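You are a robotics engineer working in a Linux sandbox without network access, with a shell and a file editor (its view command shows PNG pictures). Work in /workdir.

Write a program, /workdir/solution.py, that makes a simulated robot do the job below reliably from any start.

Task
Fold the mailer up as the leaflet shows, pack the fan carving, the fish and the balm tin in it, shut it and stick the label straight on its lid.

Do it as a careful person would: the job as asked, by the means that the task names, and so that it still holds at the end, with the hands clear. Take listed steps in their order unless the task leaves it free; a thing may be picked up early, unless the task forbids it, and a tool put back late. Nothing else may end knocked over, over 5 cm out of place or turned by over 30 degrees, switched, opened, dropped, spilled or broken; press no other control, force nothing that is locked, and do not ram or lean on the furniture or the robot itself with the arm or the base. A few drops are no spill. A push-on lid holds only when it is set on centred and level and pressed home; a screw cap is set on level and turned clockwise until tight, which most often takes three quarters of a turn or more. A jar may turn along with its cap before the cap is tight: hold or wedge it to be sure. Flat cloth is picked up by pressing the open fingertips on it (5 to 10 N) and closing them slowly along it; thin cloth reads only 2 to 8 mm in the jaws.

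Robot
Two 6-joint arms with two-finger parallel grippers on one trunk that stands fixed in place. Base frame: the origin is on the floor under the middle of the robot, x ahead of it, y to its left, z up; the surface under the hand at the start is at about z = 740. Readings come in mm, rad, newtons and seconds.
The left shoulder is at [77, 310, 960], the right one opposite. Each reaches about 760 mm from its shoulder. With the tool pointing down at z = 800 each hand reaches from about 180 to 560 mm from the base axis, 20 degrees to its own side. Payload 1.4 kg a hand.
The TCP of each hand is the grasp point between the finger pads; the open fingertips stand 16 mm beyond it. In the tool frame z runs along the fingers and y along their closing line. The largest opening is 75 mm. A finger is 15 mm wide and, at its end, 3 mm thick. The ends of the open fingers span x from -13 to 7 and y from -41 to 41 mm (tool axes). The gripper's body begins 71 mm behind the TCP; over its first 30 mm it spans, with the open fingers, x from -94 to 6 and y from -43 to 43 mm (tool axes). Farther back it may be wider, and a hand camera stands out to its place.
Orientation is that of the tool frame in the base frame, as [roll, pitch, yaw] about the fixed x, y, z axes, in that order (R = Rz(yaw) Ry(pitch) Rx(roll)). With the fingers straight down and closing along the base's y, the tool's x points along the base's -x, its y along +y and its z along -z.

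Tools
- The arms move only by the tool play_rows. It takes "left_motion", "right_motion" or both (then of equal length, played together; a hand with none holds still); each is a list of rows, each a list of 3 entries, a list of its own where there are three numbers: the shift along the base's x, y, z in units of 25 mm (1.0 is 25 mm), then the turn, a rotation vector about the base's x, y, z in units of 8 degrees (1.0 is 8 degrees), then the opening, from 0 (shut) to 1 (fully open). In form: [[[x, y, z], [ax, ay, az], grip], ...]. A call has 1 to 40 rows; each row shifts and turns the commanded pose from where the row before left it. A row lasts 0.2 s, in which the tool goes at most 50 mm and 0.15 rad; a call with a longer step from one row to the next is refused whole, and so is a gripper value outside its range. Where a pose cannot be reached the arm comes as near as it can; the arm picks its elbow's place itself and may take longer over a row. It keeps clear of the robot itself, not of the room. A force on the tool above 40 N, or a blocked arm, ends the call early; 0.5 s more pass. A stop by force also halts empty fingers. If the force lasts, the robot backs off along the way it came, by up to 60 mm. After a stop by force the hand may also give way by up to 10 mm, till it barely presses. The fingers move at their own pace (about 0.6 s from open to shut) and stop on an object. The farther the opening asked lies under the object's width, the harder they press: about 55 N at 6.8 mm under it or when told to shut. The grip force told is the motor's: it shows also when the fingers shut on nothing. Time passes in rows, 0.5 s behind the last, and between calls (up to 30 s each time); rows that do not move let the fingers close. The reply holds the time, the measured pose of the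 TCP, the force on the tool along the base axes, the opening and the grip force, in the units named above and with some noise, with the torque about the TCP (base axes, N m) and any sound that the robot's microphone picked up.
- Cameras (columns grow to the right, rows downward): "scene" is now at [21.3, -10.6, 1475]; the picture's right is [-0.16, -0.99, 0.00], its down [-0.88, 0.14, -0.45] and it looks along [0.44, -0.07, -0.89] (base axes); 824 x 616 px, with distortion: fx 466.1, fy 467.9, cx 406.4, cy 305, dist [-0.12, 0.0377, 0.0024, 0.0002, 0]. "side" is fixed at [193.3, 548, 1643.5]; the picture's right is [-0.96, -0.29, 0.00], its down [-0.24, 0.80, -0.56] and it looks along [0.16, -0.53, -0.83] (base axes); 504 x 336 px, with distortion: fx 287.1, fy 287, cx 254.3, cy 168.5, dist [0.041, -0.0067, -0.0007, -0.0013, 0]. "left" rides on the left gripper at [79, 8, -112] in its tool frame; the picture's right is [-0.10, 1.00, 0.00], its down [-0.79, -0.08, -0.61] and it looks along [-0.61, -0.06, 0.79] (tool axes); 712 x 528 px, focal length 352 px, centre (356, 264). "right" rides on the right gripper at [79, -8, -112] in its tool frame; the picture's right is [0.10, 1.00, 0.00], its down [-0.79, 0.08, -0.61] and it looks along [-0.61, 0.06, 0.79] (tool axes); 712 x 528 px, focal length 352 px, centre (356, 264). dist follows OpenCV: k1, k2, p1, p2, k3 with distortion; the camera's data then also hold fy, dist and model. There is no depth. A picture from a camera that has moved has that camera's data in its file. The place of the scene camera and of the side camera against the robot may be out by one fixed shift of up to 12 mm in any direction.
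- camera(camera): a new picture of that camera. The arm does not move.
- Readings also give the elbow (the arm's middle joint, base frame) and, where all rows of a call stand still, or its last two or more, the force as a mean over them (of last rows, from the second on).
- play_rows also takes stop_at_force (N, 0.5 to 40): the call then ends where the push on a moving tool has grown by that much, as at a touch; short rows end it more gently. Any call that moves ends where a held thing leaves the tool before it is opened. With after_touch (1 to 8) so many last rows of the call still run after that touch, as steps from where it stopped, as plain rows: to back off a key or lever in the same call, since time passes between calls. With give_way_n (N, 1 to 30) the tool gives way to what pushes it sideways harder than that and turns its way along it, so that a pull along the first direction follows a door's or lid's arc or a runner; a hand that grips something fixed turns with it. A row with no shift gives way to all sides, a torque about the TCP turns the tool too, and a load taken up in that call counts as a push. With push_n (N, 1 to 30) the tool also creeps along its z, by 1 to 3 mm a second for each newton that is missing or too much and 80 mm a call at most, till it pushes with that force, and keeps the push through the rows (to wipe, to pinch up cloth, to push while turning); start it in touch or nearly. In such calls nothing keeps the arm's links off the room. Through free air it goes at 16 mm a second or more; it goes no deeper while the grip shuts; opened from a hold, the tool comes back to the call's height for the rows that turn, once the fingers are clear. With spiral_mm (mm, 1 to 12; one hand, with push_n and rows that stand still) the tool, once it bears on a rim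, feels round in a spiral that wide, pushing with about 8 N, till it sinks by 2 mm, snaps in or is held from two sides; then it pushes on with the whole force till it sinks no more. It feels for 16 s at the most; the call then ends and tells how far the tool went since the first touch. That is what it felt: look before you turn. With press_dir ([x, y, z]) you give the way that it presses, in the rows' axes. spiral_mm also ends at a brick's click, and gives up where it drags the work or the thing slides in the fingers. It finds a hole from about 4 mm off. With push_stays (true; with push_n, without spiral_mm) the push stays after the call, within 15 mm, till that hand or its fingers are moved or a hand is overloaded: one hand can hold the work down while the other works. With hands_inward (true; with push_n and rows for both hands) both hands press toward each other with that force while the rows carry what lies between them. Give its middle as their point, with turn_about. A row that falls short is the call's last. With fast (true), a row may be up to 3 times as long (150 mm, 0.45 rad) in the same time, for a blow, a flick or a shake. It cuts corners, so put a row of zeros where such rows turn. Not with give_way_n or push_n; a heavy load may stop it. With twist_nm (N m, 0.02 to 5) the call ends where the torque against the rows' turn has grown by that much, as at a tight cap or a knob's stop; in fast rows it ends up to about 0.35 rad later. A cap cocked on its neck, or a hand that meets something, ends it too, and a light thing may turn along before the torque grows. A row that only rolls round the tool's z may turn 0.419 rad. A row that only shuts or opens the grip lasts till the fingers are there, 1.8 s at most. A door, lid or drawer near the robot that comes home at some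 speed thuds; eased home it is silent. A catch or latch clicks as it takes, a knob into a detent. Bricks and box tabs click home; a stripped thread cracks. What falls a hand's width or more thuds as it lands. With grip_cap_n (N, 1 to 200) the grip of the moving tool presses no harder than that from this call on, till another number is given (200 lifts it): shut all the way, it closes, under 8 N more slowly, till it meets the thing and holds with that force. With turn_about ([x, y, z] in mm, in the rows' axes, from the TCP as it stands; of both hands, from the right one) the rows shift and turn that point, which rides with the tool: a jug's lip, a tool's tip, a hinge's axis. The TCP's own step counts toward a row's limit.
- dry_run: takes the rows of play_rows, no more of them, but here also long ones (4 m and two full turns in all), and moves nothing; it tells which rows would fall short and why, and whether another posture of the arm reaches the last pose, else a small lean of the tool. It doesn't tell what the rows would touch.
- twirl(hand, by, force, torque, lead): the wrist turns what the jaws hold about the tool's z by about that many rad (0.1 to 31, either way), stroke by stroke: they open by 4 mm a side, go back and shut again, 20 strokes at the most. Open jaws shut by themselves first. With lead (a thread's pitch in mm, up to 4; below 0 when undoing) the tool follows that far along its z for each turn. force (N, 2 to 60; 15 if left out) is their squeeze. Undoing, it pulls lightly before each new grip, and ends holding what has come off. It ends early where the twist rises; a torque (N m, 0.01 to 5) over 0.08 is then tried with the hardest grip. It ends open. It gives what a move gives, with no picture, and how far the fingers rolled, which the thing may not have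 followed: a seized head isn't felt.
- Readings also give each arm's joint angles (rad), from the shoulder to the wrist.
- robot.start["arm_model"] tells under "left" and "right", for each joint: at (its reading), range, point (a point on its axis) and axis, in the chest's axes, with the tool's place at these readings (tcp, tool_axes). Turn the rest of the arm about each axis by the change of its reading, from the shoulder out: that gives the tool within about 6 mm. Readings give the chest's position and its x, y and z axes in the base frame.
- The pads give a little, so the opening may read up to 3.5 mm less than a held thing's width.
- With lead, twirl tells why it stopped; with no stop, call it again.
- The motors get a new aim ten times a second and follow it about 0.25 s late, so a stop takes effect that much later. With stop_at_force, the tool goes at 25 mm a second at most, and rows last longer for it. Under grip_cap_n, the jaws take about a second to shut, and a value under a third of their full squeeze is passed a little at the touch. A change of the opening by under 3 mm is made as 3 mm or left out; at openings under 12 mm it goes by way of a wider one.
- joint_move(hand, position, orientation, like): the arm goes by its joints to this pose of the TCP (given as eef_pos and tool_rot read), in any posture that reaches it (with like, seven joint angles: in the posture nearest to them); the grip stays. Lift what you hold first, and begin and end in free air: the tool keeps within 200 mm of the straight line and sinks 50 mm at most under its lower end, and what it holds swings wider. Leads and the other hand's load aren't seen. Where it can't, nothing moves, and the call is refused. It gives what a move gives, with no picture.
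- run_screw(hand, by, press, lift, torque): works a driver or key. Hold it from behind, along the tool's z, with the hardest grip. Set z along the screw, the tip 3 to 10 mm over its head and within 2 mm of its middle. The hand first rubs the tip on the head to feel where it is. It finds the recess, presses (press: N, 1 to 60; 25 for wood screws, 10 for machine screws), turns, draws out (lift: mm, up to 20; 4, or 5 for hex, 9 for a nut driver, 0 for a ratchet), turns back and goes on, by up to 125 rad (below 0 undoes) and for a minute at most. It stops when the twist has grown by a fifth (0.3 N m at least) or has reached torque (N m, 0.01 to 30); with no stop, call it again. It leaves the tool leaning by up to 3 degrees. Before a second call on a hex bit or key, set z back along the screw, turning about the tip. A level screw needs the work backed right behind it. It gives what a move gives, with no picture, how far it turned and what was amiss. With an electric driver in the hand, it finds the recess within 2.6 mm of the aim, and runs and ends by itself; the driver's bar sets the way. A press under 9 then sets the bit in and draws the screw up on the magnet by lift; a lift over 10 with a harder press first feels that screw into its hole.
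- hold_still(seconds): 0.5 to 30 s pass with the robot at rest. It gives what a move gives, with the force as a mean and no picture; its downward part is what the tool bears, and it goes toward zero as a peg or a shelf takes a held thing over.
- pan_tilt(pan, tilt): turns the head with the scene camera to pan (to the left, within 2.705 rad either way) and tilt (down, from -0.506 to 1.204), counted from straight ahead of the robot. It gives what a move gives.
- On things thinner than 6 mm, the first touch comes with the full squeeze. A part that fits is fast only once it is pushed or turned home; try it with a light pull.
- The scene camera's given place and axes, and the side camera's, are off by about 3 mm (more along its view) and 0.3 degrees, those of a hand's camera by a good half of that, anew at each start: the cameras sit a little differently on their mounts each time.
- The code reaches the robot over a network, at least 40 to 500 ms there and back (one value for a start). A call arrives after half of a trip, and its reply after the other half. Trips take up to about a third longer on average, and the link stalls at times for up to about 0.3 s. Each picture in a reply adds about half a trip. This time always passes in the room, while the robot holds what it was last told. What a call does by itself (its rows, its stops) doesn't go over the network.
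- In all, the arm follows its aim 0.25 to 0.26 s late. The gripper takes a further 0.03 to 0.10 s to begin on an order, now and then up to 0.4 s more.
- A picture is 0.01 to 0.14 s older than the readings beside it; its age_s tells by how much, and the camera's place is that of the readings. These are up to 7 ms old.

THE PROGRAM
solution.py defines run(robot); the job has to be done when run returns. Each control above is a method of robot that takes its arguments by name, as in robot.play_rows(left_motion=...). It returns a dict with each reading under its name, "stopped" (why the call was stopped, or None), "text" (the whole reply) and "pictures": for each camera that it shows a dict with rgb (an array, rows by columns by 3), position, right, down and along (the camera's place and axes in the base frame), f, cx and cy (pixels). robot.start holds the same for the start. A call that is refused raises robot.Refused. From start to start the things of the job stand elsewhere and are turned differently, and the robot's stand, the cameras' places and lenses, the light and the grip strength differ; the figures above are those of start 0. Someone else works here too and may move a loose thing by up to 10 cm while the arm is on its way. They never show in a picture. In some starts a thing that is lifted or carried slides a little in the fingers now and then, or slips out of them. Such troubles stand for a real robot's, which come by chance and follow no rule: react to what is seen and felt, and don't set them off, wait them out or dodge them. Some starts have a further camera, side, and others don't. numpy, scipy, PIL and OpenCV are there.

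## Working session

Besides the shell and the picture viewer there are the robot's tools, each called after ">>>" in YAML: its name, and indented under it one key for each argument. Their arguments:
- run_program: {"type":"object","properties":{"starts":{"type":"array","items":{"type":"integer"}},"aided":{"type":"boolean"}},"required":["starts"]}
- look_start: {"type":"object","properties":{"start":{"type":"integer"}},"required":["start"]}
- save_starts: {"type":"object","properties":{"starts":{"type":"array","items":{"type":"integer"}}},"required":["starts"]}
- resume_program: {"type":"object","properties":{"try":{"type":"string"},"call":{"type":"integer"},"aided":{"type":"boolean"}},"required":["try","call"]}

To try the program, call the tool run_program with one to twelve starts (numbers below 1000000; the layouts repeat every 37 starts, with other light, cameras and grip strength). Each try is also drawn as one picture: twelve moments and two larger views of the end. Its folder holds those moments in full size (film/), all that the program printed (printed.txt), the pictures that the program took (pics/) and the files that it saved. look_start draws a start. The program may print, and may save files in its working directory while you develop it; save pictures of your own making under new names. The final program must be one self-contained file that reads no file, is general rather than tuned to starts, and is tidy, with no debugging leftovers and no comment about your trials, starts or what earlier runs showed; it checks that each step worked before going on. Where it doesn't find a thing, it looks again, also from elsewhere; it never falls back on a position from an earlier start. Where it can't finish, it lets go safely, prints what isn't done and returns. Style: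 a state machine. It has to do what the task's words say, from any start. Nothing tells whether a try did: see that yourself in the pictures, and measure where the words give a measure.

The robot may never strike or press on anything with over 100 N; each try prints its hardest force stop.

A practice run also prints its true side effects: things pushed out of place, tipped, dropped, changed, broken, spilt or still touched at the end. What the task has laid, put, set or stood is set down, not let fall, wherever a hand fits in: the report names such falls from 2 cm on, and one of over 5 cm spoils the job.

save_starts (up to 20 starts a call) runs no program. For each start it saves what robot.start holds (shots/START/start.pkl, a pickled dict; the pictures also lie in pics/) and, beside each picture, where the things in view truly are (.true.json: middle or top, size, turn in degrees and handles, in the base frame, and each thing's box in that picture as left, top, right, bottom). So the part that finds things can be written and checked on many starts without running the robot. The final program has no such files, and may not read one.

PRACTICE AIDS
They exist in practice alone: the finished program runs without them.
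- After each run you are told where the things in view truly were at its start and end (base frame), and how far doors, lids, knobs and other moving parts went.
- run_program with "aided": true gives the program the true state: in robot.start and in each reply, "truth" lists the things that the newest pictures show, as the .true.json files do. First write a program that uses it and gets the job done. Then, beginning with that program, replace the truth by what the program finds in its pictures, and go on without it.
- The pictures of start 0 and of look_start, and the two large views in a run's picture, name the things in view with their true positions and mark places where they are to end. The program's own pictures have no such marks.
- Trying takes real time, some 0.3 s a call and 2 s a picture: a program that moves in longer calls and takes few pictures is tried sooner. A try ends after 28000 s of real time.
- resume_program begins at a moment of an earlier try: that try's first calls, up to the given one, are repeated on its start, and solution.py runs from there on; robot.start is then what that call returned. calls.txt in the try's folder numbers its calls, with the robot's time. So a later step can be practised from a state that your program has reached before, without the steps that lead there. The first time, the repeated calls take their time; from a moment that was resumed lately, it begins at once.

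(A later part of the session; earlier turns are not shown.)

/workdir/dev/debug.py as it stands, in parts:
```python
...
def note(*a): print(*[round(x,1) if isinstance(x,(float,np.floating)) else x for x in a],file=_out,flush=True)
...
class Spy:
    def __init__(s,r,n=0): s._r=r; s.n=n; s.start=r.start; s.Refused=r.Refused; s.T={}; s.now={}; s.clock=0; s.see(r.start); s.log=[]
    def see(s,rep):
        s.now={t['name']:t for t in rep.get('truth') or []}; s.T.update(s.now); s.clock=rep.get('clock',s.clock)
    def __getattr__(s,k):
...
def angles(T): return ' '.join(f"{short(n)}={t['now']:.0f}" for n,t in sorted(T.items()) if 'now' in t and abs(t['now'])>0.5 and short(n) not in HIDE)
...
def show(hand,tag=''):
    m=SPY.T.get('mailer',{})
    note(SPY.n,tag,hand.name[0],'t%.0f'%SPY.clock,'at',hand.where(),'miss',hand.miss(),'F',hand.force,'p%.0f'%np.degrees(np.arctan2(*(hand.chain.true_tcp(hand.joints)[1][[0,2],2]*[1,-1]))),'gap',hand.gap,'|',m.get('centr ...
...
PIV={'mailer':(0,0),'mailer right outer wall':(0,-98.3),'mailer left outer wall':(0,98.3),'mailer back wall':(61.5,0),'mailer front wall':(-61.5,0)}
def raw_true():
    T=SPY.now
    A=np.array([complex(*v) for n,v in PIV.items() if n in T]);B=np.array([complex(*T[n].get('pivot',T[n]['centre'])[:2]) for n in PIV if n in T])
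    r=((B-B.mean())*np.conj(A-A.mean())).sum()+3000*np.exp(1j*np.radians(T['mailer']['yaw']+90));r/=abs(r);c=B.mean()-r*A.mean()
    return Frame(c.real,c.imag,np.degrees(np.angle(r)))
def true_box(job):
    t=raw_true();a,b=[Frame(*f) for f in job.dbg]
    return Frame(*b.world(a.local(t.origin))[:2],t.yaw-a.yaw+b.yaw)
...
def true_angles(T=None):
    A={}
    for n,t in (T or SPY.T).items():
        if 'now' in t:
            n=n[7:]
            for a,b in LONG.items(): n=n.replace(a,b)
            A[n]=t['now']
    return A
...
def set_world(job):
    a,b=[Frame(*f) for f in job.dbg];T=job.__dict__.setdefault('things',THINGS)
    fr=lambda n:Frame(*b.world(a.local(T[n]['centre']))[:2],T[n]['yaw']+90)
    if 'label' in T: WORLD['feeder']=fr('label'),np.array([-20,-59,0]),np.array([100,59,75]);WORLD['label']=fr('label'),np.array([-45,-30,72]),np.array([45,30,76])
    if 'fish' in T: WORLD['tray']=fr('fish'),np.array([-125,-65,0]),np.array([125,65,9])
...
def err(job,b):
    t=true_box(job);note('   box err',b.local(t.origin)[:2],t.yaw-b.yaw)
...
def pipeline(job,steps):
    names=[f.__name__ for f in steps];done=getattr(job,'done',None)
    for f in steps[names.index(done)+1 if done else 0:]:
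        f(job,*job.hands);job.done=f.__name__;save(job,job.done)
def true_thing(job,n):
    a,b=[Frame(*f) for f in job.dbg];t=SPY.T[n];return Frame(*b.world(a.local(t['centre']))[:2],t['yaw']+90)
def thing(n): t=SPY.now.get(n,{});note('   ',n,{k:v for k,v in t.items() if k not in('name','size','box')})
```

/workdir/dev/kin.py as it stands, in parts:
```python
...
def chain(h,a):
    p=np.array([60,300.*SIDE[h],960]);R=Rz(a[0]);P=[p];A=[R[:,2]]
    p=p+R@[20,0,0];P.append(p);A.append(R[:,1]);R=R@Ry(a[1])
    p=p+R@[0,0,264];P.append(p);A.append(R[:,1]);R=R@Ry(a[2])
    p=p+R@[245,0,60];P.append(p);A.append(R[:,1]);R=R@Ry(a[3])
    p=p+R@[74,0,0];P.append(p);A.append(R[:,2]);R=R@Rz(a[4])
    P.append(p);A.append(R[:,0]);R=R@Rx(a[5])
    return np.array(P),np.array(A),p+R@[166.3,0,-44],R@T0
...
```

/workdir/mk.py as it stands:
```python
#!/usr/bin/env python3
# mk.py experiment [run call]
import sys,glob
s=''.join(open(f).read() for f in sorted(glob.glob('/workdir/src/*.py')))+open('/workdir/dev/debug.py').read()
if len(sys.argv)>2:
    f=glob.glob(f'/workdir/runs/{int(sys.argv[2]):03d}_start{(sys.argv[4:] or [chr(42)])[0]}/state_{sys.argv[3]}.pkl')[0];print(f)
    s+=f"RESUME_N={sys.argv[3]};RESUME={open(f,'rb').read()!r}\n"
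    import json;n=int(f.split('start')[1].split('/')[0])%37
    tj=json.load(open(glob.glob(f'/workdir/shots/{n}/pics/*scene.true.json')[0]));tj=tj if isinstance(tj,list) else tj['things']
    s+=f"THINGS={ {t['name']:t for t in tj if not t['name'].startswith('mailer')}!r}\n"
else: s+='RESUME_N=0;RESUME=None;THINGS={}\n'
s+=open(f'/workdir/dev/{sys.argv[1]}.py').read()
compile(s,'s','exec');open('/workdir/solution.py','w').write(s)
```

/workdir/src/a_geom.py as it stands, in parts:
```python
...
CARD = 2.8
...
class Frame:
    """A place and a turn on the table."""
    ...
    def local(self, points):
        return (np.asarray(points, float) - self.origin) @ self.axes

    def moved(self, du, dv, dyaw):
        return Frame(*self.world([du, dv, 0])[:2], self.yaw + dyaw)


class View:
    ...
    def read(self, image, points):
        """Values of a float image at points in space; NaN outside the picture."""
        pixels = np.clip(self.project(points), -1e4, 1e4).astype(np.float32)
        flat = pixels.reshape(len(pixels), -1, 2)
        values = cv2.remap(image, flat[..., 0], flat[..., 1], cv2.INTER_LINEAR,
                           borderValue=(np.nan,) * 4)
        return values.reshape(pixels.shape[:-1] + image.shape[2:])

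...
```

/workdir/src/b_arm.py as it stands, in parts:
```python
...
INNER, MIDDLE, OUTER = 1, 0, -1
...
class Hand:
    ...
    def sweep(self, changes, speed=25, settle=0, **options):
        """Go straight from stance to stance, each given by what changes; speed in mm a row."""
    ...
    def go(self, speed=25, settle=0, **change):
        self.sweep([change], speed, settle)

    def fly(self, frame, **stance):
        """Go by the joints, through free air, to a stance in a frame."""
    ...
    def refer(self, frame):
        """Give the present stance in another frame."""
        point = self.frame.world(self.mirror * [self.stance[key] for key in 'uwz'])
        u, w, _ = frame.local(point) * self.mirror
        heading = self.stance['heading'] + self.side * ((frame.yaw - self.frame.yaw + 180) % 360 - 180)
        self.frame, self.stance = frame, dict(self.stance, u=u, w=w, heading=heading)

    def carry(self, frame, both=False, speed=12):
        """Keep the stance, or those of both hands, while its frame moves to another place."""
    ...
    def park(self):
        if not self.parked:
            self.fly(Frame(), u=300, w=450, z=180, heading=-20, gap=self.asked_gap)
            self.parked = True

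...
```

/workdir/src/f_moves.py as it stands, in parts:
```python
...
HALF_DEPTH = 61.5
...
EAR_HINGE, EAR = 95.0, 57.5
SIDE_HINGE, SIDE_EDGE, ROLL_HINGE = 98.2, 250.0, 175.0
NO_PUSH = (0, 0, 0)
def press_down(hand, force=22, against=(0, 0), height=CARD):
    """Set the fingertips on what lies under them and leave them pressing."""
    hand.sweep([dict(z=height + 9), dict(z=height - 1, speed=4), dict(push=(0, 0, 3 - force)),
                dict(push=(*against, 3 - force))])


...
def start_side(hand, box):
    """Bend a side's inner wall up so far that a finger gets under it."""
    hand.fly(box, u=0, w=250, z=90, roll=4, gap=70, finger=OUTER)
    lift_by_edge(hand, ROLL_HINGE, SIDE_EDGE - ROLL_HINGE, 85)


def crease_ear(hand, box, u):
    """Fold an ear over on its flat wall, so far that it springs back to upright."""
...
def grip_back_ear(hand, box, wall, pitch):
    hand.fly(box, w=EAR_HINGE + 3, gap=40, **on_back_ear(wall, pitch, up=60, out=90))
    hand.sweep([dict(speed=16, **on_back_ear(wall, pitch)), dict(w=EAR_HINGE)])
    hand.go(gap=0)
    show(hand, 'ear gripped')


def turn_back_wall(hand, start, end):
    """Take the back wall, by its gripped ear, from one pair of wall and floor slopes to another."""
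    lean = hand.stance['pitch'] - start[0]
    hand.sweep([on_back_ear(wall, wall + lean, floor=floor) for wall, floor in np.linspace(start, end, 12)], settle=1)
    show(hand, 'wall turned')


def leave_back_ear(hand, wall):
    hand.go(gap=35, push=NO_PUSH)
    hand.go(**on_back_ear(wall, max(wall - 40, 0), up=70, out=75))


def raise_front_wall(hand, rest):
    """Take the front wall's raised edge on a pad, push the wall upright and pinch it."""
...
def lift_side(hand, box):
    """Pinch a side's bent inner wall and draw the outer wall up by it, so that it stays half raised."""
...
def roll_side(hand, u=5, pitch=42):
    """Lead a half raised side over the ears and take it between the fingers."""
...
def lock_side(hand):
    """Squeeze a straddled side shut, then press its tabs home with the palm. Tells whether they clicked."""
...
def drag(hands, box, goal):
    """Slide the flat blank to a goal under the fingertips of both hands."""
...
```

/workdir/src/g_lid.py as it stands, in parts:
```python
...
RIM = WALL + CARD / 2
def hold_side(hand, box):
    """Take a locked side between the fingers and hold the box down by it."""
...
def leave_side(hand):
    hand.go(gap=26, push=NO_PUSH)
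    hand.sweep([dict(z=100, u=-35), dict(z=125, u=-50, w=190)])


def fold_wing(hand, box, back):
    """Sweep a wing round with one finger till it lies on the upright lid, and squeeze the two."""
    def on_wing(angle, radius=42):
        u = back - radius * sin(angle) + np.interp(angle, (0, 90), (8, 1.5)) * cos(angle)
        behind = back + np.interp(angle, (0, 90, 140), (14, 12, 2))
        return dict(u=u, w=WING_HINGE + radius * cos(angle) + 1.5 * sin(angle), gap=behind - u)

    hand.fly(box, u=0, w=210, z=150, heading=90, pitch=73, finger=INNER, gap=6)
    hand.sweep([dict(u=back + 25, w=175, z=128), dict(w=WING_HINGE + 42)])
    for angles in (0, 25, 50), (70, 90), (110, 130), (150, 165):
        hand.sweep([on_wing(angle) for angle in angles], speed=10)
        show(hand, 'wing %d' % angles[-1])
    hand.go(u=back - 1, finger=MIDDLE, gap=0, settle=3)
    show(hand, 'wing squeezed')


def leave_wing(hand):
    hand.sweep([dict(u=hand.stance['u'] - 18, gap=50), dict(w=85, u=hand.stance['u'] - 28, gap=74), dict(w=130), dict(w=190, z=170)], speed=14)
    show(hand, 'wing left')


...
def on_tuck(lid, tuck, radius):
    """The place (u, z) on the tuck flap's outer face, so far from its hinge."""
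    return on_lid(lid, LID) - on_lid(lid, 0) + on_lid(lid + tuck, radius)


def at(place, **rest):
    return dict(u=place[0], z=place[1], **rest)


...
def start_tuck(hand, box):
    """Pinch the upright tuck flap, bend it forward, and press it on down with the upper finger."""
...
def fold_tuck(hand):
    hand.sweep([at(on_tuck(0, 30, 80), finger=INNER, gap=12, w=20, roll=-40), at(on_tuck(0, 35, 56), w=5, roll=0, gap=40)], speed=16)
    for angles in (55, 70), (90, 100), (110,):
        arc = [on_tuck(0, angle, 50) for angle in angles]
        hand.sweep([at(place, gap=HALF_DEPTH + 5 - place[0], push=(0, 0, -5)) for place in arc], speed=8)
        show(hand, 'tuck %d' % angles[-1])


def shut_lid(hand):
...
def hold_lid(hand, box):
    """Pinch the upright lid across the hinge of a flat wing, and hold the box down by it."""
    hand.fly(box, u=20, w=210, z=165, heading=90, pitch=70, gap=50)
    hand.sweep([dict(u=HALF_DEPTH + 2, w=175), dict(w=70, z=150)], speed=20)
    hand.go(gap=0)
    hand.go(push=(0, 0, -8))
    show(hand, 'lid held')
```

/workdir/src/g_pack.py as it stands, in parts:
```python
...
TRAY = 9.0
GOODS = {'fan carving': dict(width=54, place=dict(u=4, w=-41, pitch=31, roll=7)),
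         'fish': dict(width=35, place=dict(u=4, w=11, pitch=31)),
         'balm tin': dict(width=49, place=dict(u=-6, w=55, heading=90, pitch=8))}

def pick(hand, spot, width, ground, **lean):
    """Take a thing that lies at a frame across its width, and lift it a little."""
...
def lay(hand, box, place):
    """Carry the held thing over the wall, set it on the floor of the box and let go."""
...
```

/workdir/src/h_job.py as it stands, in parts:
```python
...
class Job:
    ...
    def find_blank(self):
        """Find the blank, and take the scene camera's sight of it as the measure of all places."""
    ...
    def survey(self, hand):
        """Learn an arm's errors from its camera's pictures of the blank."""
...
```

```bash
cd /workdir; python3 - <<'EOF'
s=open('dev/debug.py').read()
s=s.replace("""    def see(s,rep):
        s.now={t['name']:t for t in rep.get('truth') or []}; s.T.update(s.now)""","""    def see(s,rep):
        s.now={**({} if 'left_eef_pos' in rep else s.now),**{t['name']:t for t in rep.get('truth') or []}}; s.T.update(s.now)""")
s=s.replace("""    r=((B-B.mean())*np.conj(A-A.mean())).sum()+3000*np.exp(1j*np.radians(T['mailer']['yaw']+90));""","""    r=((B-B.mean())*np.conj(A-A.mean())).sum()+sum(3000*(np.exp(1j*np.radians(T[n]['yaw']+90)) if n=='mailer' else complex(*T[n]['axis'][:2])/(-1j*complex(*v)/abs(complex(*v)))) for n,v in PIV.items() if n in T);""")
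s=s.replace("""def raw_true():
    T=SPY.now
""","""def raw_true():
    T=SPY.now if any(n in SPY.now for n in PIV) else {'mailer':SPY.T['mailer']}
""")
s+='''
def loc(job,tag='',cams=('left','right')):
    n=SPY.n+1
    for c in ('scene',*[c for c in cams if not getattr(job,c).parked]): SPY.camera(camera=c)
    b=true_box(job);old=job.box;job.box=b
    note(n,'LOC',tag,'%.0f %.0f %.0f'%(b.x,b.y,b.yaw),'moved',old.local(b.origin)[:2],angles(SPY.now))
    SPY.log.append((n,'loc',dict(tag=tag,box=(b.x,b.y,b.yaw),old=(old.x,old.y,old.yaw),now=true_angles(SPY.now),all=true_angles(),truth=dict(SPY.T),fresh=list(SPY.now),dbg=job.dbg,scene_pose=job.scene_pose,
        hands=[dict(joints=h.joints,gap=h.gap,tcp=h.tcp,axes=h.axes,chain=pickle.loads(pickle.dumps(h.chain.__dict__))) for h in job.hands])))
    return b
'''
open('dev/debug.py','w').write(s)

s=open('src/f_moves.py').read()
s=s.replace("hand.fly(box, u=0, w=250, z=90, roll=4, gap=70, finger=OUTER)","hand.fly(box, u=-36, w=250, z=90, roll=4, pitch=8, gap=70, finger=OUTER)")
s=s.replace("SIDE_HINGE, SIDE_EDGE, ROLL_HINGE = 98.2, 250.0, 175.0","SIDE_HINGE, SIDE_EDGE, ROLL_HINGE = 98.2, 252.0, 175.0")
open('src/f_moves.py','w').write(s)
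s=open('src/g_pack.py').read()
s=s.replace("dict(u=-6, w=55, heading=90, pitch=8)","dict(u=1, w=55, heading=90, pitch=8, roll=-6)")
s+='''

# ---------------------------------------------------------------- moves for the label

FEEDER = 75.0
LID_TOP = RIM + CARD / 2
LABEL_PLACE = 0, -20


def take_label(hand, label):
    """Pinch the label's free end and peel it off its feeder."""
    hand.refer(label)
    hand.sweep([dict(u=-54, w=0, z=80, heading=90, roll=-62, gap=16, speed=14), dict(u=-34, z=76)], speed=6)
    show(hand, 'round label')
    hand.sweep([dict(u=-33, z=79, gap=8), dict(u=-32, z=82, gap=0)], settle=2)
    show(hand, 'pinched')
    hand.sweep([dict(u=-32, z=90), dict(u=-28, z=110), dict(u=-24, z=135), dict(z=170, speed=12)], speed=5)
    show(hand, 'peeled')


def lay_label(hand, spot):
    """Bring the label's far end down on the lid, then its held end."""
    hand.refer(spot)
    hand.sweep([dict(u=-15, w=0, z=127, heading=90, speed=12), dict(u=-24, z=110), dict(u=-29, z=95), dict(u=-31, z=84)], speed=6)
    show(hand, 'laid')


def free_label(hand):
    """Open the fingers and draw the lower one out from under the label."""
    hand.go(finger=INNER, gap=14, settle=3)
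    hand.sweep([dict(u=-46, z=84, roll=-55), dict(u=-64, z=86), dict(u=-70, z=130, speed=16)], speed=3)
    show(hand, 'freed')
'''
open('src/g_pack.py','w').write(s)
s=open('src/g_lid.py').read()
s=s.replace("heading=90, pitch=73, finger=INNER","heading=90, pitch=72, finger=INNER").replace("w=175, z=128)","w=175, z=131)")
s+='''

def overfold_tuck(hand):
    hand.sweep([at(place, gap=HALF_DEPTH + 5 - place[0]) for place in (on_tuck(0, 120, 50), on_tuck(0, 130, 50))], speed=8, settle=5)
    show(hand, 'tuck 130')
    hand.sweep([at(place, gap=HALF_DEPTH + 9 - place[0], push=NO_PUSH) for place in (on_tuck(0, angle, 52) for angle in (110, 90, 65))]
               + [dict(z=260, w=60, gap=30), dict(w=190, z=240, pitch=60)], speed=14)
    show(hand, 'tuck left')
'''
open('src/g_lid.py','w').write(s)
EOF
cat > dev/p1.py <<'EOF'
def surveyed(job,L,R):
    job.find_blank();t=raw_true();job.dbg=[(f.x,f.y,f.yaw) for f in (t,job.box)];set_world(job)
    for H in job.hands: job.survey(H)
def dragged(job,L,R):
    goal=Frame(np.clip(job.box.x,303,345),job.box.y+5,0)
    for k in range(4):
        b=loc(job,'drag',())
        if k and abs(b.yaw)<5 and np.linalg.norm(b.origin-goal.origin)<15: break
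        drag(job.hands,b,goal);err(job,goal);note(L.chain.tip,R.chain.tip)
def ears(job,L,R):
    for H,W in ((L,R),(R,L)):
        b=job.box;W.fly(b,u=0,w=200,z=110)
        H.fly(b,u=45,w=48,z=90,heading=85,pitch=30,gap=74);press_down(H,20,(0,-4))
        start_side(W,loc(job,'held',()))
        crease_ear(W,loc(job,'started',(W.name,)),88);show(W,'ear done')
        W.go(w=160);H.sweep([dict(push=NO_PUSH),dict(z=20),dict(u=-10)]);press_down(H,20,(0,-4))
        crease_ear(W,loc(job,'back ear',()),-84);show(W,'ear done')
        H.sweep([dict(push=NO_PUSH),dict(z=90),dict(w=120)]);loc(job,'front ear',())
    R.go(w=180,z=130,heading=20,pitch=0)
def relay(job,L,R):
    b=loc(job,'ears',())
    grip_back_ear(L,b,0,6)
    turn_back_wall(L,(0,0),(20,2))
    L.carry(Frame(max(b.x,345),b.y+5,0))
    turn_back_wall(L,(20,2),(42,1))
    grip_back_ear(R,loc(job,'relay',()),41,3);leave_back_ear(L,40);L.go(w=170,u=0,z=150,pitch=10)
    R.carry(Frame(374,b.y+10,0))
def pinched(job,L,R):
    L.fly(loc(job,'carried',()),u=-102,w=60,z=100,heading=90,pitch=16,gap=30);press_down(L,12)
    turn_back_wall(R,(41,1),(88,68));turn_back_wall(R,(88,68),(58,30))
    L.sweep([dict(push=NO_PUSH),dict(z=55)])
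    turn_back_wall(R,(58,30),(45,0))
    R.go(push=(-2,0,-8))
    L.frame=loc(job,'tilted',('left',))
    raise_front_wall(L,28)
def pinned(job,L,R):
    R.frame=loc(job,'front up',());R.go(push=NO_PUSH)
    turn_back_wall(R,(45,0),(90,0))
    R.go(push=(-3,0,-8));show(R,'pin')
    L.go(gap=40);L.sweep([dict(z=110),dict(w=150,z=130,gap=0)]);show(R)
def lifted(job,L,R): lift_side(L,loc(job,'pinned',()))
def locked(job,L,R):
    L.frame=loc(job,'lifted',());roll_side(L);note('LOCK',lock_side(L))
    L.go(z=110,pitch=30)
def swapped(job,L,R):
    b=loc(job,'locked',());hold_side(L,b)
    R.go(gap=16,push=NO_PUSH);R.sweep([dict(z=85,u=20,pitch=42),dict(w=200,z=150,pitch=12,u=-15)])
    L.go(push=NO_PUSH);L.carry(Frame(350,b.y+70,0));L.go(push=(0,0,-10))
def lifted2(job,L,R): lift_side(R,loc(job,'swapped',()))
def locked2(job,L,R):
    R.frame=loc(job,'lifted2',());roll_side(R);note('LOCK',lock_side(R))
    R.go(z=110,pitch=30);R.go(u=-50,w=190,z=125,pitch=18)
    b=loc(job,'locked2',())
    L.go(push=NO_PUSH);L.carry(Frame(350,max(b.y-70,-110),0));leave_side(L);R.park()
def packed(job,L,R):
    L.park()
    for n,g in GOODS.items():
        b=loc(job,'pack',())
        p=g['place'];s=true_thing(job,n)
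        L.fly(s,u=0,w=25,z=80,heading=90,pitch=p['pitch'],roll=p.get('roll',0),gap=min(g['width']+24,74));loc(job,'over '+n);thing(n)
        pick(L,true_thing(job,n),g['width'],TRAY);thing(n)
        lay(L,b,p);thing(n)
        L.sweep([dict(u=-8),dict(w=250)])
def placed(job,L,R):
    b=loc(job,'packed',());hold_side(L,b);L.go(push=NO_PUSH);L.carry(Frame(352,np.clip(b.y+40,-45,20),0));leave_side(L)
def tucked(job,L,R):
    hold_lid(L,loc(job,'placed',()));start_tuck(R,loc(job,'lid held',()))
    R.frame=loc(job,'tuck started',());fold_tuck(R);overfold_tuck(R)
def wings(job,L,R):
    fold_wing(R,loc(job,'tucked',()),62);R.go(push=(0,0,-8))
    L.go(gap=30,push=NO_PUSH);L.go(w=190,z=165)
    fold_wing(L,loc(job,'wing',()),62)
    leave_wing(L);R.go(push=NO_PUSH);leave_wing(R)
def shut(job,L,R):
    R.frame=loc(job,'wings',());R.go(z=265,pitch=42,gap=12,w=160);fold_tuck(R)
    shut_lid(R);R.go(push=NO_PUSH);R.go(z=130,speed=8);show(R);R.go(w=150);L.go(pitch=30,u=0);R.park()
def peeled(job,L,R):
    loc(job,'shut',())
    R.fly(true_thing(job,'label'),u=-70,w=0,z=120,heading=90,roll=-55,gap=16);loc(job,'label',('right',));thing('label')
    take_label(R,true_thing(job,'label'));thing('label')
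def stuck(job,L,R):
    s=job.box.moved(*LABEL_PLACE,0)
    R.fly(s,u=-15,w=0,z=165,heading=90,roll=-60);s=loc(job,'label held',('right',)).moved(*LABEL_PLACE,0);thing('label')
    lay_label(R,s);thing('label')
    L.fly(s,u=20,w=80,z=150,heading=90,pitch=30,gap=8);L.go(w=0,z=100);press_down(L,14,height=LID_TOP)
    free_label(R);thing('label');R.go(w=120,z=160,u=-30);R.park()
    L.sweep([dict(push=NO_PUSH),dict(z=100)]);thing('label')
    for u,w,g in ((0,0,66),(0,-18,70),(0,18,70),(0,0,24)):
        L.go(u=u,w=w,gap=g);press_down(L,12,height=LID_TOP);L.sweep([dict(push=NO_PUSH),dict(z=92)])
    L.go(z=150,w=100);L.park();loc(job,'end');thing('label');note('END',job.box.local(true_thing(job,'label').origin),true_thing(job,'label').yaw-job.box.yaw)
def experiment(job): pipeline(job,[surveyed,dragged,ears,relay,pinched,pinned,lifted,locked,swapped,lifted2,locked2,packed,placed,tucked,wings,shut,peeled,stuck])
EOF
./mk.py p1
```

```text
(no output)
```

>>> run_program:
  starts: [23,20,22,26]
  aided: true

```text
start 23: the program ran to its end; ended at 317 s after 298 calls; force stops 0; side effects: none; picture: runs/071_start23/film.png
truly, at the start (base frame, mm): mailer middle [305.0, -23.0, 741.0], turned -93.0 degrees; fan carving middle [521.0, 282.0, 757.0], turned -100.0 degrees; mailer inside top [309.0, -23.0, 743.0], turned -93.0 degrees; fish middle [442.0, 296.0, 757.0], turned -100.0 degrees; balm tin middle [363.0, 309.0, 757.0], turned -100.0 degrees; label middle [410.0, -311.0, 815.0], turned -89.0 degrees; mailer left inner wall middle [317.0, 191.0, 741.0], turned to 0.0 degrees (shut 90.0, open 0.0); mailer front wall middle [207.0, -18.0, 741.0], turned to 0.0 degrees (shut 90.0, open 0.0); mailer left wall top middle [314.0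, 152.0, 741.0], turned to 0.0 degrees (shut 90.0, open 0.0); mailer left outer wall middle [312.0, 112.0, 741.0], turned to 0.0 degrees (shut 90.0, open 0.0); mailer right front ear middle [202.0, -140.0, 741.0], turned to -0.0 degrees (shut 90.0, open 0.0); mailer right outer wall middle [298.0, -158.0, 741.0], turned to 0.0 degrees (shut 90.0, open 0.0); order board middle [442.0, 295.0, 744.0], turned -100.0 degrees; mailer back wall middle [403.0, -28.0, 741.0], turned to -0.0 degrees (shut 90.0, open 0.0); mailer left front ear middle [215.0, 105.0, 741.0], turned to -0.0 degrees (shut 90.0, open 0.0); mailer left back ear middle [408.0, 94.0, 741.0], turned to 0.0 degrees (shut 90.0, open 0.0)
truly, at the end (base frame, mm): mailer middle [330.0, -18.0, 745.0], turned -92.0 degrees; fan carving middle [521.0, 282.0, 757.0], turned -100.0 degrees; mailer inside top [334.0, -18.0, 746.0], turned -92.0 degrees; fish middle [442.0, 296.0, 757.0], turned -100.0 degrees; balm tin middle [363.0, 309.0, 757.0], turned -100.0 degrees; label middle [410.0, -311.0, 815.0], turned -89.0 degrees; mailer right outer wall middle [327.0, -153.0, 745.0], turned to -0.0 degrees (shut 90.0, open 0.0); mailer left outer wall middle [334.0, 117.0, 745.0], turned to 0.2 degrees (shut 90.0, open 0.0); mailer right wall top middle [326.0, -193.0, 745.0], turned to 0.0 degrees (shut 90.0, open 0.0); mailer left wall top middle [335.0, 157.0, 745.0], turned to -0.2 degrees (shut 90.0, open 0.0); mailer left front ear middle [238.0, 81.0, 778.0], turned to 87.7 degrees (shut 90.0, open 0.0); mailer right back ear middle [423.0, -143.0, 747.0], turned to 0.0 degrees (shut 90.0, open 0.0); mailer left back ear middle [424.0, 74.0, 775.0], turned to 91.2 degrees (shut 90.0, open 0.0); mailer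 right front ear middle [230.0, -138.0, 750.0], turned to 0.1 degrees (shut 90.0, open 0.0); mailer right inner wall middle [324.0, -232.0, 745.0], turned to 0.0 degrees (shut 90.0, open 0.0); mailer left inner wall middle [336.0, 196.0, 745.0], turned to -0.2 degrees (shut 90.0, open 0.0)
truly, parts that move: mailer left inner wall turns from 90 (shut) to 0 (open) degrees: 0 at the start, -0.4 to 0 on the way, -0.2 at the end; mailer front wall turns from 90 (shut) to 0 (open) degrees: 0 at the start, 0 to 0.6 on the way, -0 at the end; mailer left wall top turns from 90 (shut) to 0 (open) degrees: 0 at the start, -0.6 to 0.4 on the way, -0.2 at the end; mailer left outer wall turns from 90 (shut) to 0 (open) degrees: 0 at the start, 0 to 0.5 on the way, 0.2 at the end; mailer right front ear turns from 90 (shut) to 0 (open) degrees: -0 at the start, -0 to 0.1 on the way, 0.1 at the end; mailer right outer wall turns from 90 (shut) to 0 (open) degrees: 0 at the start, 0 to 0 on the way, -0 at the end; mailer back wall turns from 90 (shut) to 0 (open) degrees: -0 at the start, -0 to 42 on the way, 12.7 at the end; mailer left front ear turns from 90 (shut) to 0 (open) degrees: -0 at the start, -0 to 172 on the way, 87.7 at the end

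start 20: the program ran to its end; ended at 436 s after 325 calls; force stops 0; side effects: parcel left front ear is still touched; picture: runs/071_start20/film.png
truly, at the start (base frame, mm): mailer middle [320.0, -172.0, 741.0], turned -90.0 degrees; fan carving middle [550.0, 165.0, 757.0], turned -90.0 degrees; mailer inside top [324.0, -172.0, 743.0], turned -90.0 degrees; fish middle [470.0, 166.0, 757.0], turned -90.0 degrees; balm tin middle [390.0, 165.0, 757.0], turned -90.0 degrees; label middle [463.0, -490.0, 815.0], turned -98.0 degrees; mailer right outer wall middle [321.0, -307.0, 741.0], turned to 0.0 degrees (shut 90.0, open 0.0); yellow duster middle [308.0, 316.0, 758.0], its own corners [[218.0, 354.0, 741.0], [199.0, 309.0, 741.0], [398.0, 315.0, 741.0], [348.0, 385.0, 743.0]], 31% lying open; mailer right back ear middle [417.0, -294.0, 741.0], turned to 0.0 degrees (shut 90.0, open 0.0); mailer right wall top middle [321.0, -347.0, 741.0], turned to 0.0 degrees (shut 90.0, open 0.0); mailer back wall middle [418.0, -171.0, 741.0], turned to -0.0 degrees (shut 90.0, open 0.0); mailer right inner wall middle [321.0, -386.0, 741.0], turned to 0.0 degrees (shut 90.0, open 0.0); mailer right front ear middle [224.0, -295.0, 741.0], turned to -0.0 degrees (shut 90.0, open 0.0); mailer front wall middle [222.0, -172.0, 741.0], turned to 0.0 degrees (shut 90.0, open 0.0); mailer right lid wing middle [515.0, -285.0, 741.0], turned to 0.0 degrees (shut 90.0, open 0.0); mailer lid middle [515.0, -171.0, 741.0], turned to -0.0 degrees (shut 90.0, open 0.0)
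truly, at the end (base frame, mm): mailer middle [321.0, -120.0, 743.0], turned -115.0 degrees; fan carving middle [556.0, 172.0, 757.0], turned -97.0 degrees; mailer inside top [324.0, -122.0, 744.0], turned -115.0 degrees; fish middle [477.0, 183.0, 757.0], turned -97.0 degrees; balm tin middle [397.0, 191.0, 757.0], turned -97.0 degrees; label middle [463.0, -490.0, 815.0], turned -98.0 degrees; mailer left front ear middle [332.0, -7.0, 777.0], turned to 64.3 degrees (shut 90.0, open 0.0); mailer left outer wall middle [378.0, 2.0, 742.0], turned to 1.0 degrees (shut 90.0, open 0.0); mailer left wall top middle [396.0, 38.0, 742.0], turned to -0.1 degrees (shut 90.0, open 0.0); mailer left back ear middle [427.0, -65.0, 785.0], turned to 90.1 degrees (shut 90.0, open 0.0); mailer front wall middle [264.0, -93.0, 779.0], turned to 87.9 degrees (shut 90.0, open 0.0); mailer left inner wall middle [412.0, 73.0, 742.0], turned to 0.1 degrees (shut 90.0, open 0.0); mailer right inner wall middle [229.0, -314.0, 746.0], turned to 0.1 degrees (shut 90.0, open 0.0); mailer right wall top middle [246.0, -278.0, 745.0], turned to 0.1 degrees (shut 90.0, open 0.0); mailer back wall middle [403.0, -159.0, 765.0], turned to 37.0 degrees (shut 90.0, open 0.0); mailer right outer wall middle [263.0, -242.0, 745.0], turned to 0.0 degrees (shut 90.0, open 0.0)
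truly, parts that move: mailer right outer wall turns from 90 (shut) to 0 (open) degrees: 0 at the start, 0 to 0.6 on the way, 0 at the end; mailer right back ear turns from 90 (shut) to 0 (open) degrees: 0 at the start, 0 to 168.8 on the way, 88.5 at the end; mailer right wall top turns from 90 (shut) to 0 (open) degrees: 0 at the start, -0.5 to 0.1 on the way, 0.1 at the end; mailer back wall turns from 90 (shut) to 0 (open) degrees: -0 at the start, -0 to 85.3 on the way, 37 at the end; mailer right inner wall turns from 90 (shut) to 0 (open) degrees: 0 at the start, -0.2 to 0.1 on the way, 0.1 at the end; mailer right front ear turns from 90 (shut) to 0 (open) degrees: -0 at the start, -0 to 172 on the way, 82.4 at the end; mailer front wall turns from 90 (shut) to 0 (open) degrees: 0 at the start, 0 to 90.3 on the way, 87.9 at the end; mailer right lid wing turns from 90 (shut) to 0 (open) degrees: 0 at the start, 0 to 0.1 on the way, 0.1 at the end

start 22: the program ran to its end; ended at 343 s after 325 calls; force stops 0; side effects: parcel left front ear is still touched; picture: runs/071_start22/film.png
truly, at the start (base frame, mm): mailer middle [362.0, 27.0, 741.0], turned -96.0 degrees; fan carving middle [614.0, 365.0, 757.0], turned -91.0 degrees; mailer inside top [366.0, 27.0, 743.0], turned -96.0 degrees; fish middle [534.0, 368.0, 757.0], turned -91.0 degrees; balm tin middle [454.0, 369.0, 757.0], turned -91.0 degrees; label middle [513.0, -291.0, 815.0], turned -97.0 degrees; mailer right front ear middle [254.0, -85.0, 741.0], turned to -0.0 degrees (shut 90.0, open 0.0); mailer front wall middle [265.0, 37.0, 741.0], turned to 0.0 degrees (shut 90.0, open 0.0); mailer right outer wall middle [349.0, -107.0, 741.0], turned to 0.0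 degrees (shut 90.0, open 0.0); mailer right wall top middle [345.0, -147.0, 741.0], turned to 0.0 degrees (shut 90.0, open 0.0); mailer right inner wall middle [341.0, -186.0, 741.0], turned to 0.0 degrees (shut 90.0, open 0.0); mailer right back ear middle [446.0, -104.0, 741.0], turned to 0.0 degrees (shut 90.0, open 0.0); mailer back wall middle [460.0, 17.0, 741.0], turned to -0.0 degrees (shut 90.0, open 0.0); yellow duster middle [358.0, 516.0, 758.0], its own corners [[267.0, 554.0, 741.0], [249.0, 509.0, 741.0], [448.0, 515.0, 741.0], [398.0, 585.0, 743.0]], 31% lying open; mailer left front ear middle [278.0, 159.0, 741.0], turned to -0.0 degrees (shut 90.0, open 0.0); mailer left outer wall middle [376.0, 162.0, 741.0], turned to 0.0 degrees (shut 90.0, open 0.0)
truly, at the end (base frame, mm): mailer middle [308.0, 91.0, 742.0], turned -117.0 degrees; fan carving middle [618.0, 368.0, 757.0], turned -94.0 degrees; mailer inside top [311.0, 90.0, 743.0], turned -117.0 degrees; fish middle [539.0, 375.0, 757.0], turned -94.0 degrees; label middle [513.0, -291.0, 815.0], turned -97.0 degrees; mailer left front ear middle [322.0, 204.0, 778.0], turned to 64.2 degrees (shut 90.0, open 0.0); mailer left outer wall middle [369.0, 212.0, 742.0], turned to 0.3 degrees (shut 90.0, open 0.0); mailer left wall top middle [387.0, 247.0, 742.0], turned to 0.5 degrees (shut 90.0, open 0.0); mailer left back ear middle [414.0, 147.0, 785.0], turned to 83.9 degrees (shut 90.0, open 0.0); mailer front wall middle [251.0, 121.0, 778.0], turned to 86.8 degrees (shut 90.0, open 0.0); mailer left inner wall middle [405.0, 282.0, 742.0], turned to 0.5 degrees (shut 90.0, open 0.0); mailer right inner wall middle [210.0, -99.0, 746.0], turned to 1.7 degrees (shut 90.0, open 0.0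); mailer back wall middle [387.0, 51.0, 766.0], turned to 41.6 degrees (shut 90.0, open 0.0); mailer right wall top middle [228.0, -64.0, 743.0], turned to 2.8 degrees (shut 90.0, open 0.0); mailer right outer wall middle [246.0, -29.0, 743.0], turned to 0.0 degrees (shut 90.0, open 0.0); mailer left lid wing middle [504.0, 120.0, 829.0], turned to 0.1 degrees (shut 90.0, open 0.0)
truly, parts that move: mailer right front ear turns from 90 (shut) to 0 (open) degrees: -0 at the start, -0 to 171.1 on the way, 78.6 at the end; mailer front wall turns from 90 (shut) to 0 (open) degrees: 0 at the start, 0 to 88.8 on the way, 86.8 at the end; mailer right outer wall turns from 90 (shut) to 0 (open) degrees: 0 at the start, 0 to 0.4 on the way, 0 at the end; mailer right wall top turns from 90 (shut) to 0 (open) degrees: 0 at the start, 0 to 2.8 on the way, 2.8 at the end; mailer right inner wall turns from 90 (shut) to 0 (open) degrees: 0 at the start, 0 to 1.7 on the way, 1.7 at the end; mailer right back ear turns from 90 (shut) to 0 (open) degrees: 0 at the start, 0 to 168.8 on the way, 85.8 at the end; mailer back wall turns from 90 (shut) to 0 (open) degrees: -0 at the start, -0 to 91 on the way, 41.6 at the end; mailer left front ear turns from 90 (shut) to 0 (open) degrees: -0 at the start, -0 to 169.7 on the way, 64.2 at the end

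start 26: the program ran to its end; ended at 359 s after 343 calls; force stops 0; side effects: parcel left front ear is still touched; picture: runs/071_start26/film.png
truly, at the start (base frame, mm): mailer middle [409.0, -119.0, 741.0], turned -100.0 degrees; fan carving middle [625.0, 217.0, 757.0], turned -90.0 degrees; mailer inside top [413.0, -120.0, 743.0], turned -100.0 degrees; fish middle [545.0, 218.0, 757.0], turned -90.0 degrees; balm tin middle [465.0, 216.0, 757.0], turned -90.0 degrees; label middle [510.0, -450.0, 815.0], turned -90.0 degrees; yellow duster middle [358.0, 366.0, 758.0], its own corners [[268.0, 404.0, 741.0], [249.0, 359.0, 741.0], [448.0, 365.0, 741.0], [398.0, 435.0, 743.0]], 31% lying open; mailer front wall middle [313.0, -102.0, 741.0], turned to 0.0 degrees (shut 90.0, open 0.0); mailer right front ear middle [292.0, -222.0, 741.0], turned to -0.0 degrees (shut 90.0, open 0.0); mailer right outer wall middle [384.0, -252.0, 741.0], turned to 0.0 degrees (shut 90.0, open 0.0); mailer right wall top middle [377.0, -291.0, 741.0], turned to 0.0 degrees (shut 90.0, open 0.0); mailer left front ear middle [336.0, 19.0, 741.0], turned to -0.0 degrees (shut 90.0, open 0.0); mailer right inner wall middle [370.0, -330.0, 741.0], turned to 0.0 degrees (shut 90.0, open 0.0); mailer back wall middle [505.0, -137.0, 741.0], turned to -0.0 degrees (shut 90.0, open 0.0); mailer right back ear middle [482.0, -257.0, 741.0], turned to 0.0 degrees (shut 90.0, open 0.0); mailer left outer wall middle [433.0, 14.0, 741.0], turned to 0.0 degrees (shut 90.0, open 0.0)
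truly, at the end (base frame, mm): mailer middle [311.0, -51.0, 743.0], turned -111.0 degrees; fan carving middle [646.0, 228.0, 757.0], turned -91.0 degrees; mailer inside top [315.0, -52.0, 744.0], turned -111.0 degrees; fish middle [566.0, 231.0, 757.0], turned -91.0 degrees; balm tin middle [486.0, 231.0, 757.0], turned -91.0 degrees; label middle [510.0, -450.0, 815.0], turned -90.0 degrees; mailer left front ear middle [314.0, 60.0, 777.0], turned to 69.7 degrees (shut 90.0, open 0.0); mailer left outer wall middle [359.0, 75.0, 741.0], turned to 0.6 degrees (shut 90.0, open 0.0); mailer left wall top middle [373.0, 112.0, 742.0], turned to 2.6 degrees (shut 90.0, open 0.0); mailer left back ear middle [412.0, 14.0, 785.0], turned to 86.7 degrees (shut 90.0, open 0.0); mailer front wall middle [252.0, -29.0, 779.0], turned to 88.3 degrees (shut 90.0, open 0.0); mailer left inner wall middle [387.0, 149.0, 745.0], turned to 2.2 degrees (shut 90.0, open 0.0); mailer right lid wing middle [425.0, -216.0, 827.0], turned to 0.1 degrees (shut 90.0, open 0.0); mailer back wall middle [395.0, -83.0, 766.0], turned to 38.9 degrees (shut 90.0, open 0.0); mailer right back ear middle [344.0, -166.0, 787.0], turned to 87.5 degrees (shut 90.0, open 0.0); mailer right inner wall middle [237.0, -246.0, 765.0], turned to 27.6 degrees (shut 90.0, open 0.0)
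truly, parts that move: mailer front wall turns from 90 (shut) to 0 (open) degrees: 0 at the start, 0 to 89.4 on the way, 88.3 at the end; mailer right front ear turns from 90 (shut) to 0 (open) degrees: -0 at the start, -0 to 172 on the way, 81.4 at the end; mailer right outer wall turns from 90 (shut) to 0 (open) degrees: 0 at the start, 0 to 11.7 on the way, 0.4 at the end; mailer right wall top turns from 90 (shut) to 0 (open) degrees: 0 at the start, 0 to 18.9 on the way, 4.3 at the end; mailer left front ear turns from 90 (shut) to 0 (open) degrees: -0 at the start, -0 to 170.9 on the way, 69.7 at the end; mailer right inner wall turns from 90 (shut) to 0 (open) degrees: 0 at the start, -0.1 to 62.1 on the way, 27.6 at the end; mailer back wall turns from 90 (shut) to 0 (open) degrees: -0 at the start, -0 to 88.8 on the way, 38.9 at the end; mailer right back ear turns from 90 (shut) to 0 (open) degrees: 0 at the start, 0 to 171.3 on the way, 87.5 at the end
```

```bash
cd /workdir; for d in $(ls -d runs/* | tail -4); do echo "#### $d"; grep -E "saved|STOP|SOUND|LOCK|Error|Failed|END" $d/out.txt | cut -c1-170; done
```

```text
#### runs/071_start20
== saved 64 surveyed t86
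== saved 84 dragged t110
== saved 208 ears t286
== saved 236 relay t320
== saved 259 pinched t355
== saved 270 pinned t367
== saved 281 lifted t385
LOCK False
== saved 302 locked t413
== saved 321 swapped t431
  STOP 324 stopped in row 12 (right hand): the arm was blocked (arm near the robot's body); the commanded pose is now the measured one
    raise Failed(stop)
<run_path>.Failed: stopped in row 12 (right hand): the arm was blocked (arm near the robot's body); the commanded pose is now the measured one
#### runs/071_start22
== saved 64 surveyed t70
== saved 84 dragged t87
== saved 208 ears t225
== saved 236 relay t251
== saved 259 pinched t280
== saved 270 pinned t288
== saved 281 lifted t303
LOCK False
== saved 302 locked t325
== saved 321 swapped t338
  STOP 324 stopped in row 19 (right hand): the arm was blocked (arm near the robot's body); the commanded pose is now the measured one
    raise Failed(stop)
<run_path>.Failed: stopped in row 19 (right hand): the arm was blocked (arm near the robot's body); the commanded pose is now the measured one
#### runs/071_start23
== saved 64 surveyed t69
== saved 84 dragged t87
  STOP 178 stopped in row 7 (left hand): the held thing left the tool; the commanded pose is now the measured one
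== saved 210 ears t224
== saved 238 relay t250
== saved 261 pinched t278
== saved 272 pinned t287
== saved 283 lifted t302
    raise Failed('a move is out of reach: ' + trial)
<run_path>.Failed: a move is out of reach: left hand would fall short: row 5 (row 5: the arm would meet the robot's body; short by 7.0 mm and 0.017 rad; no clear posture 
#### runs/071_start26
== saved 64 surveyed t70
== saved 103 dragged t102
== saved 227 ears t244
== saved 255 relay t270
== saved 278 pinched t299
== saved 289 pinned t308
== saved 300 lifted t324
LOCK False
== saved 321 locked t345
== saved 340 swapped t358
    raise Failed('a move is out of reach: ' + trial)
<run_path>.Failed: a move is out of reach: right hand would fall short: row 8, 9, 10, 11, 12 (row 8: the arm would meet the robot's body; short by 10.0 mm and 0.052 rad; 
```

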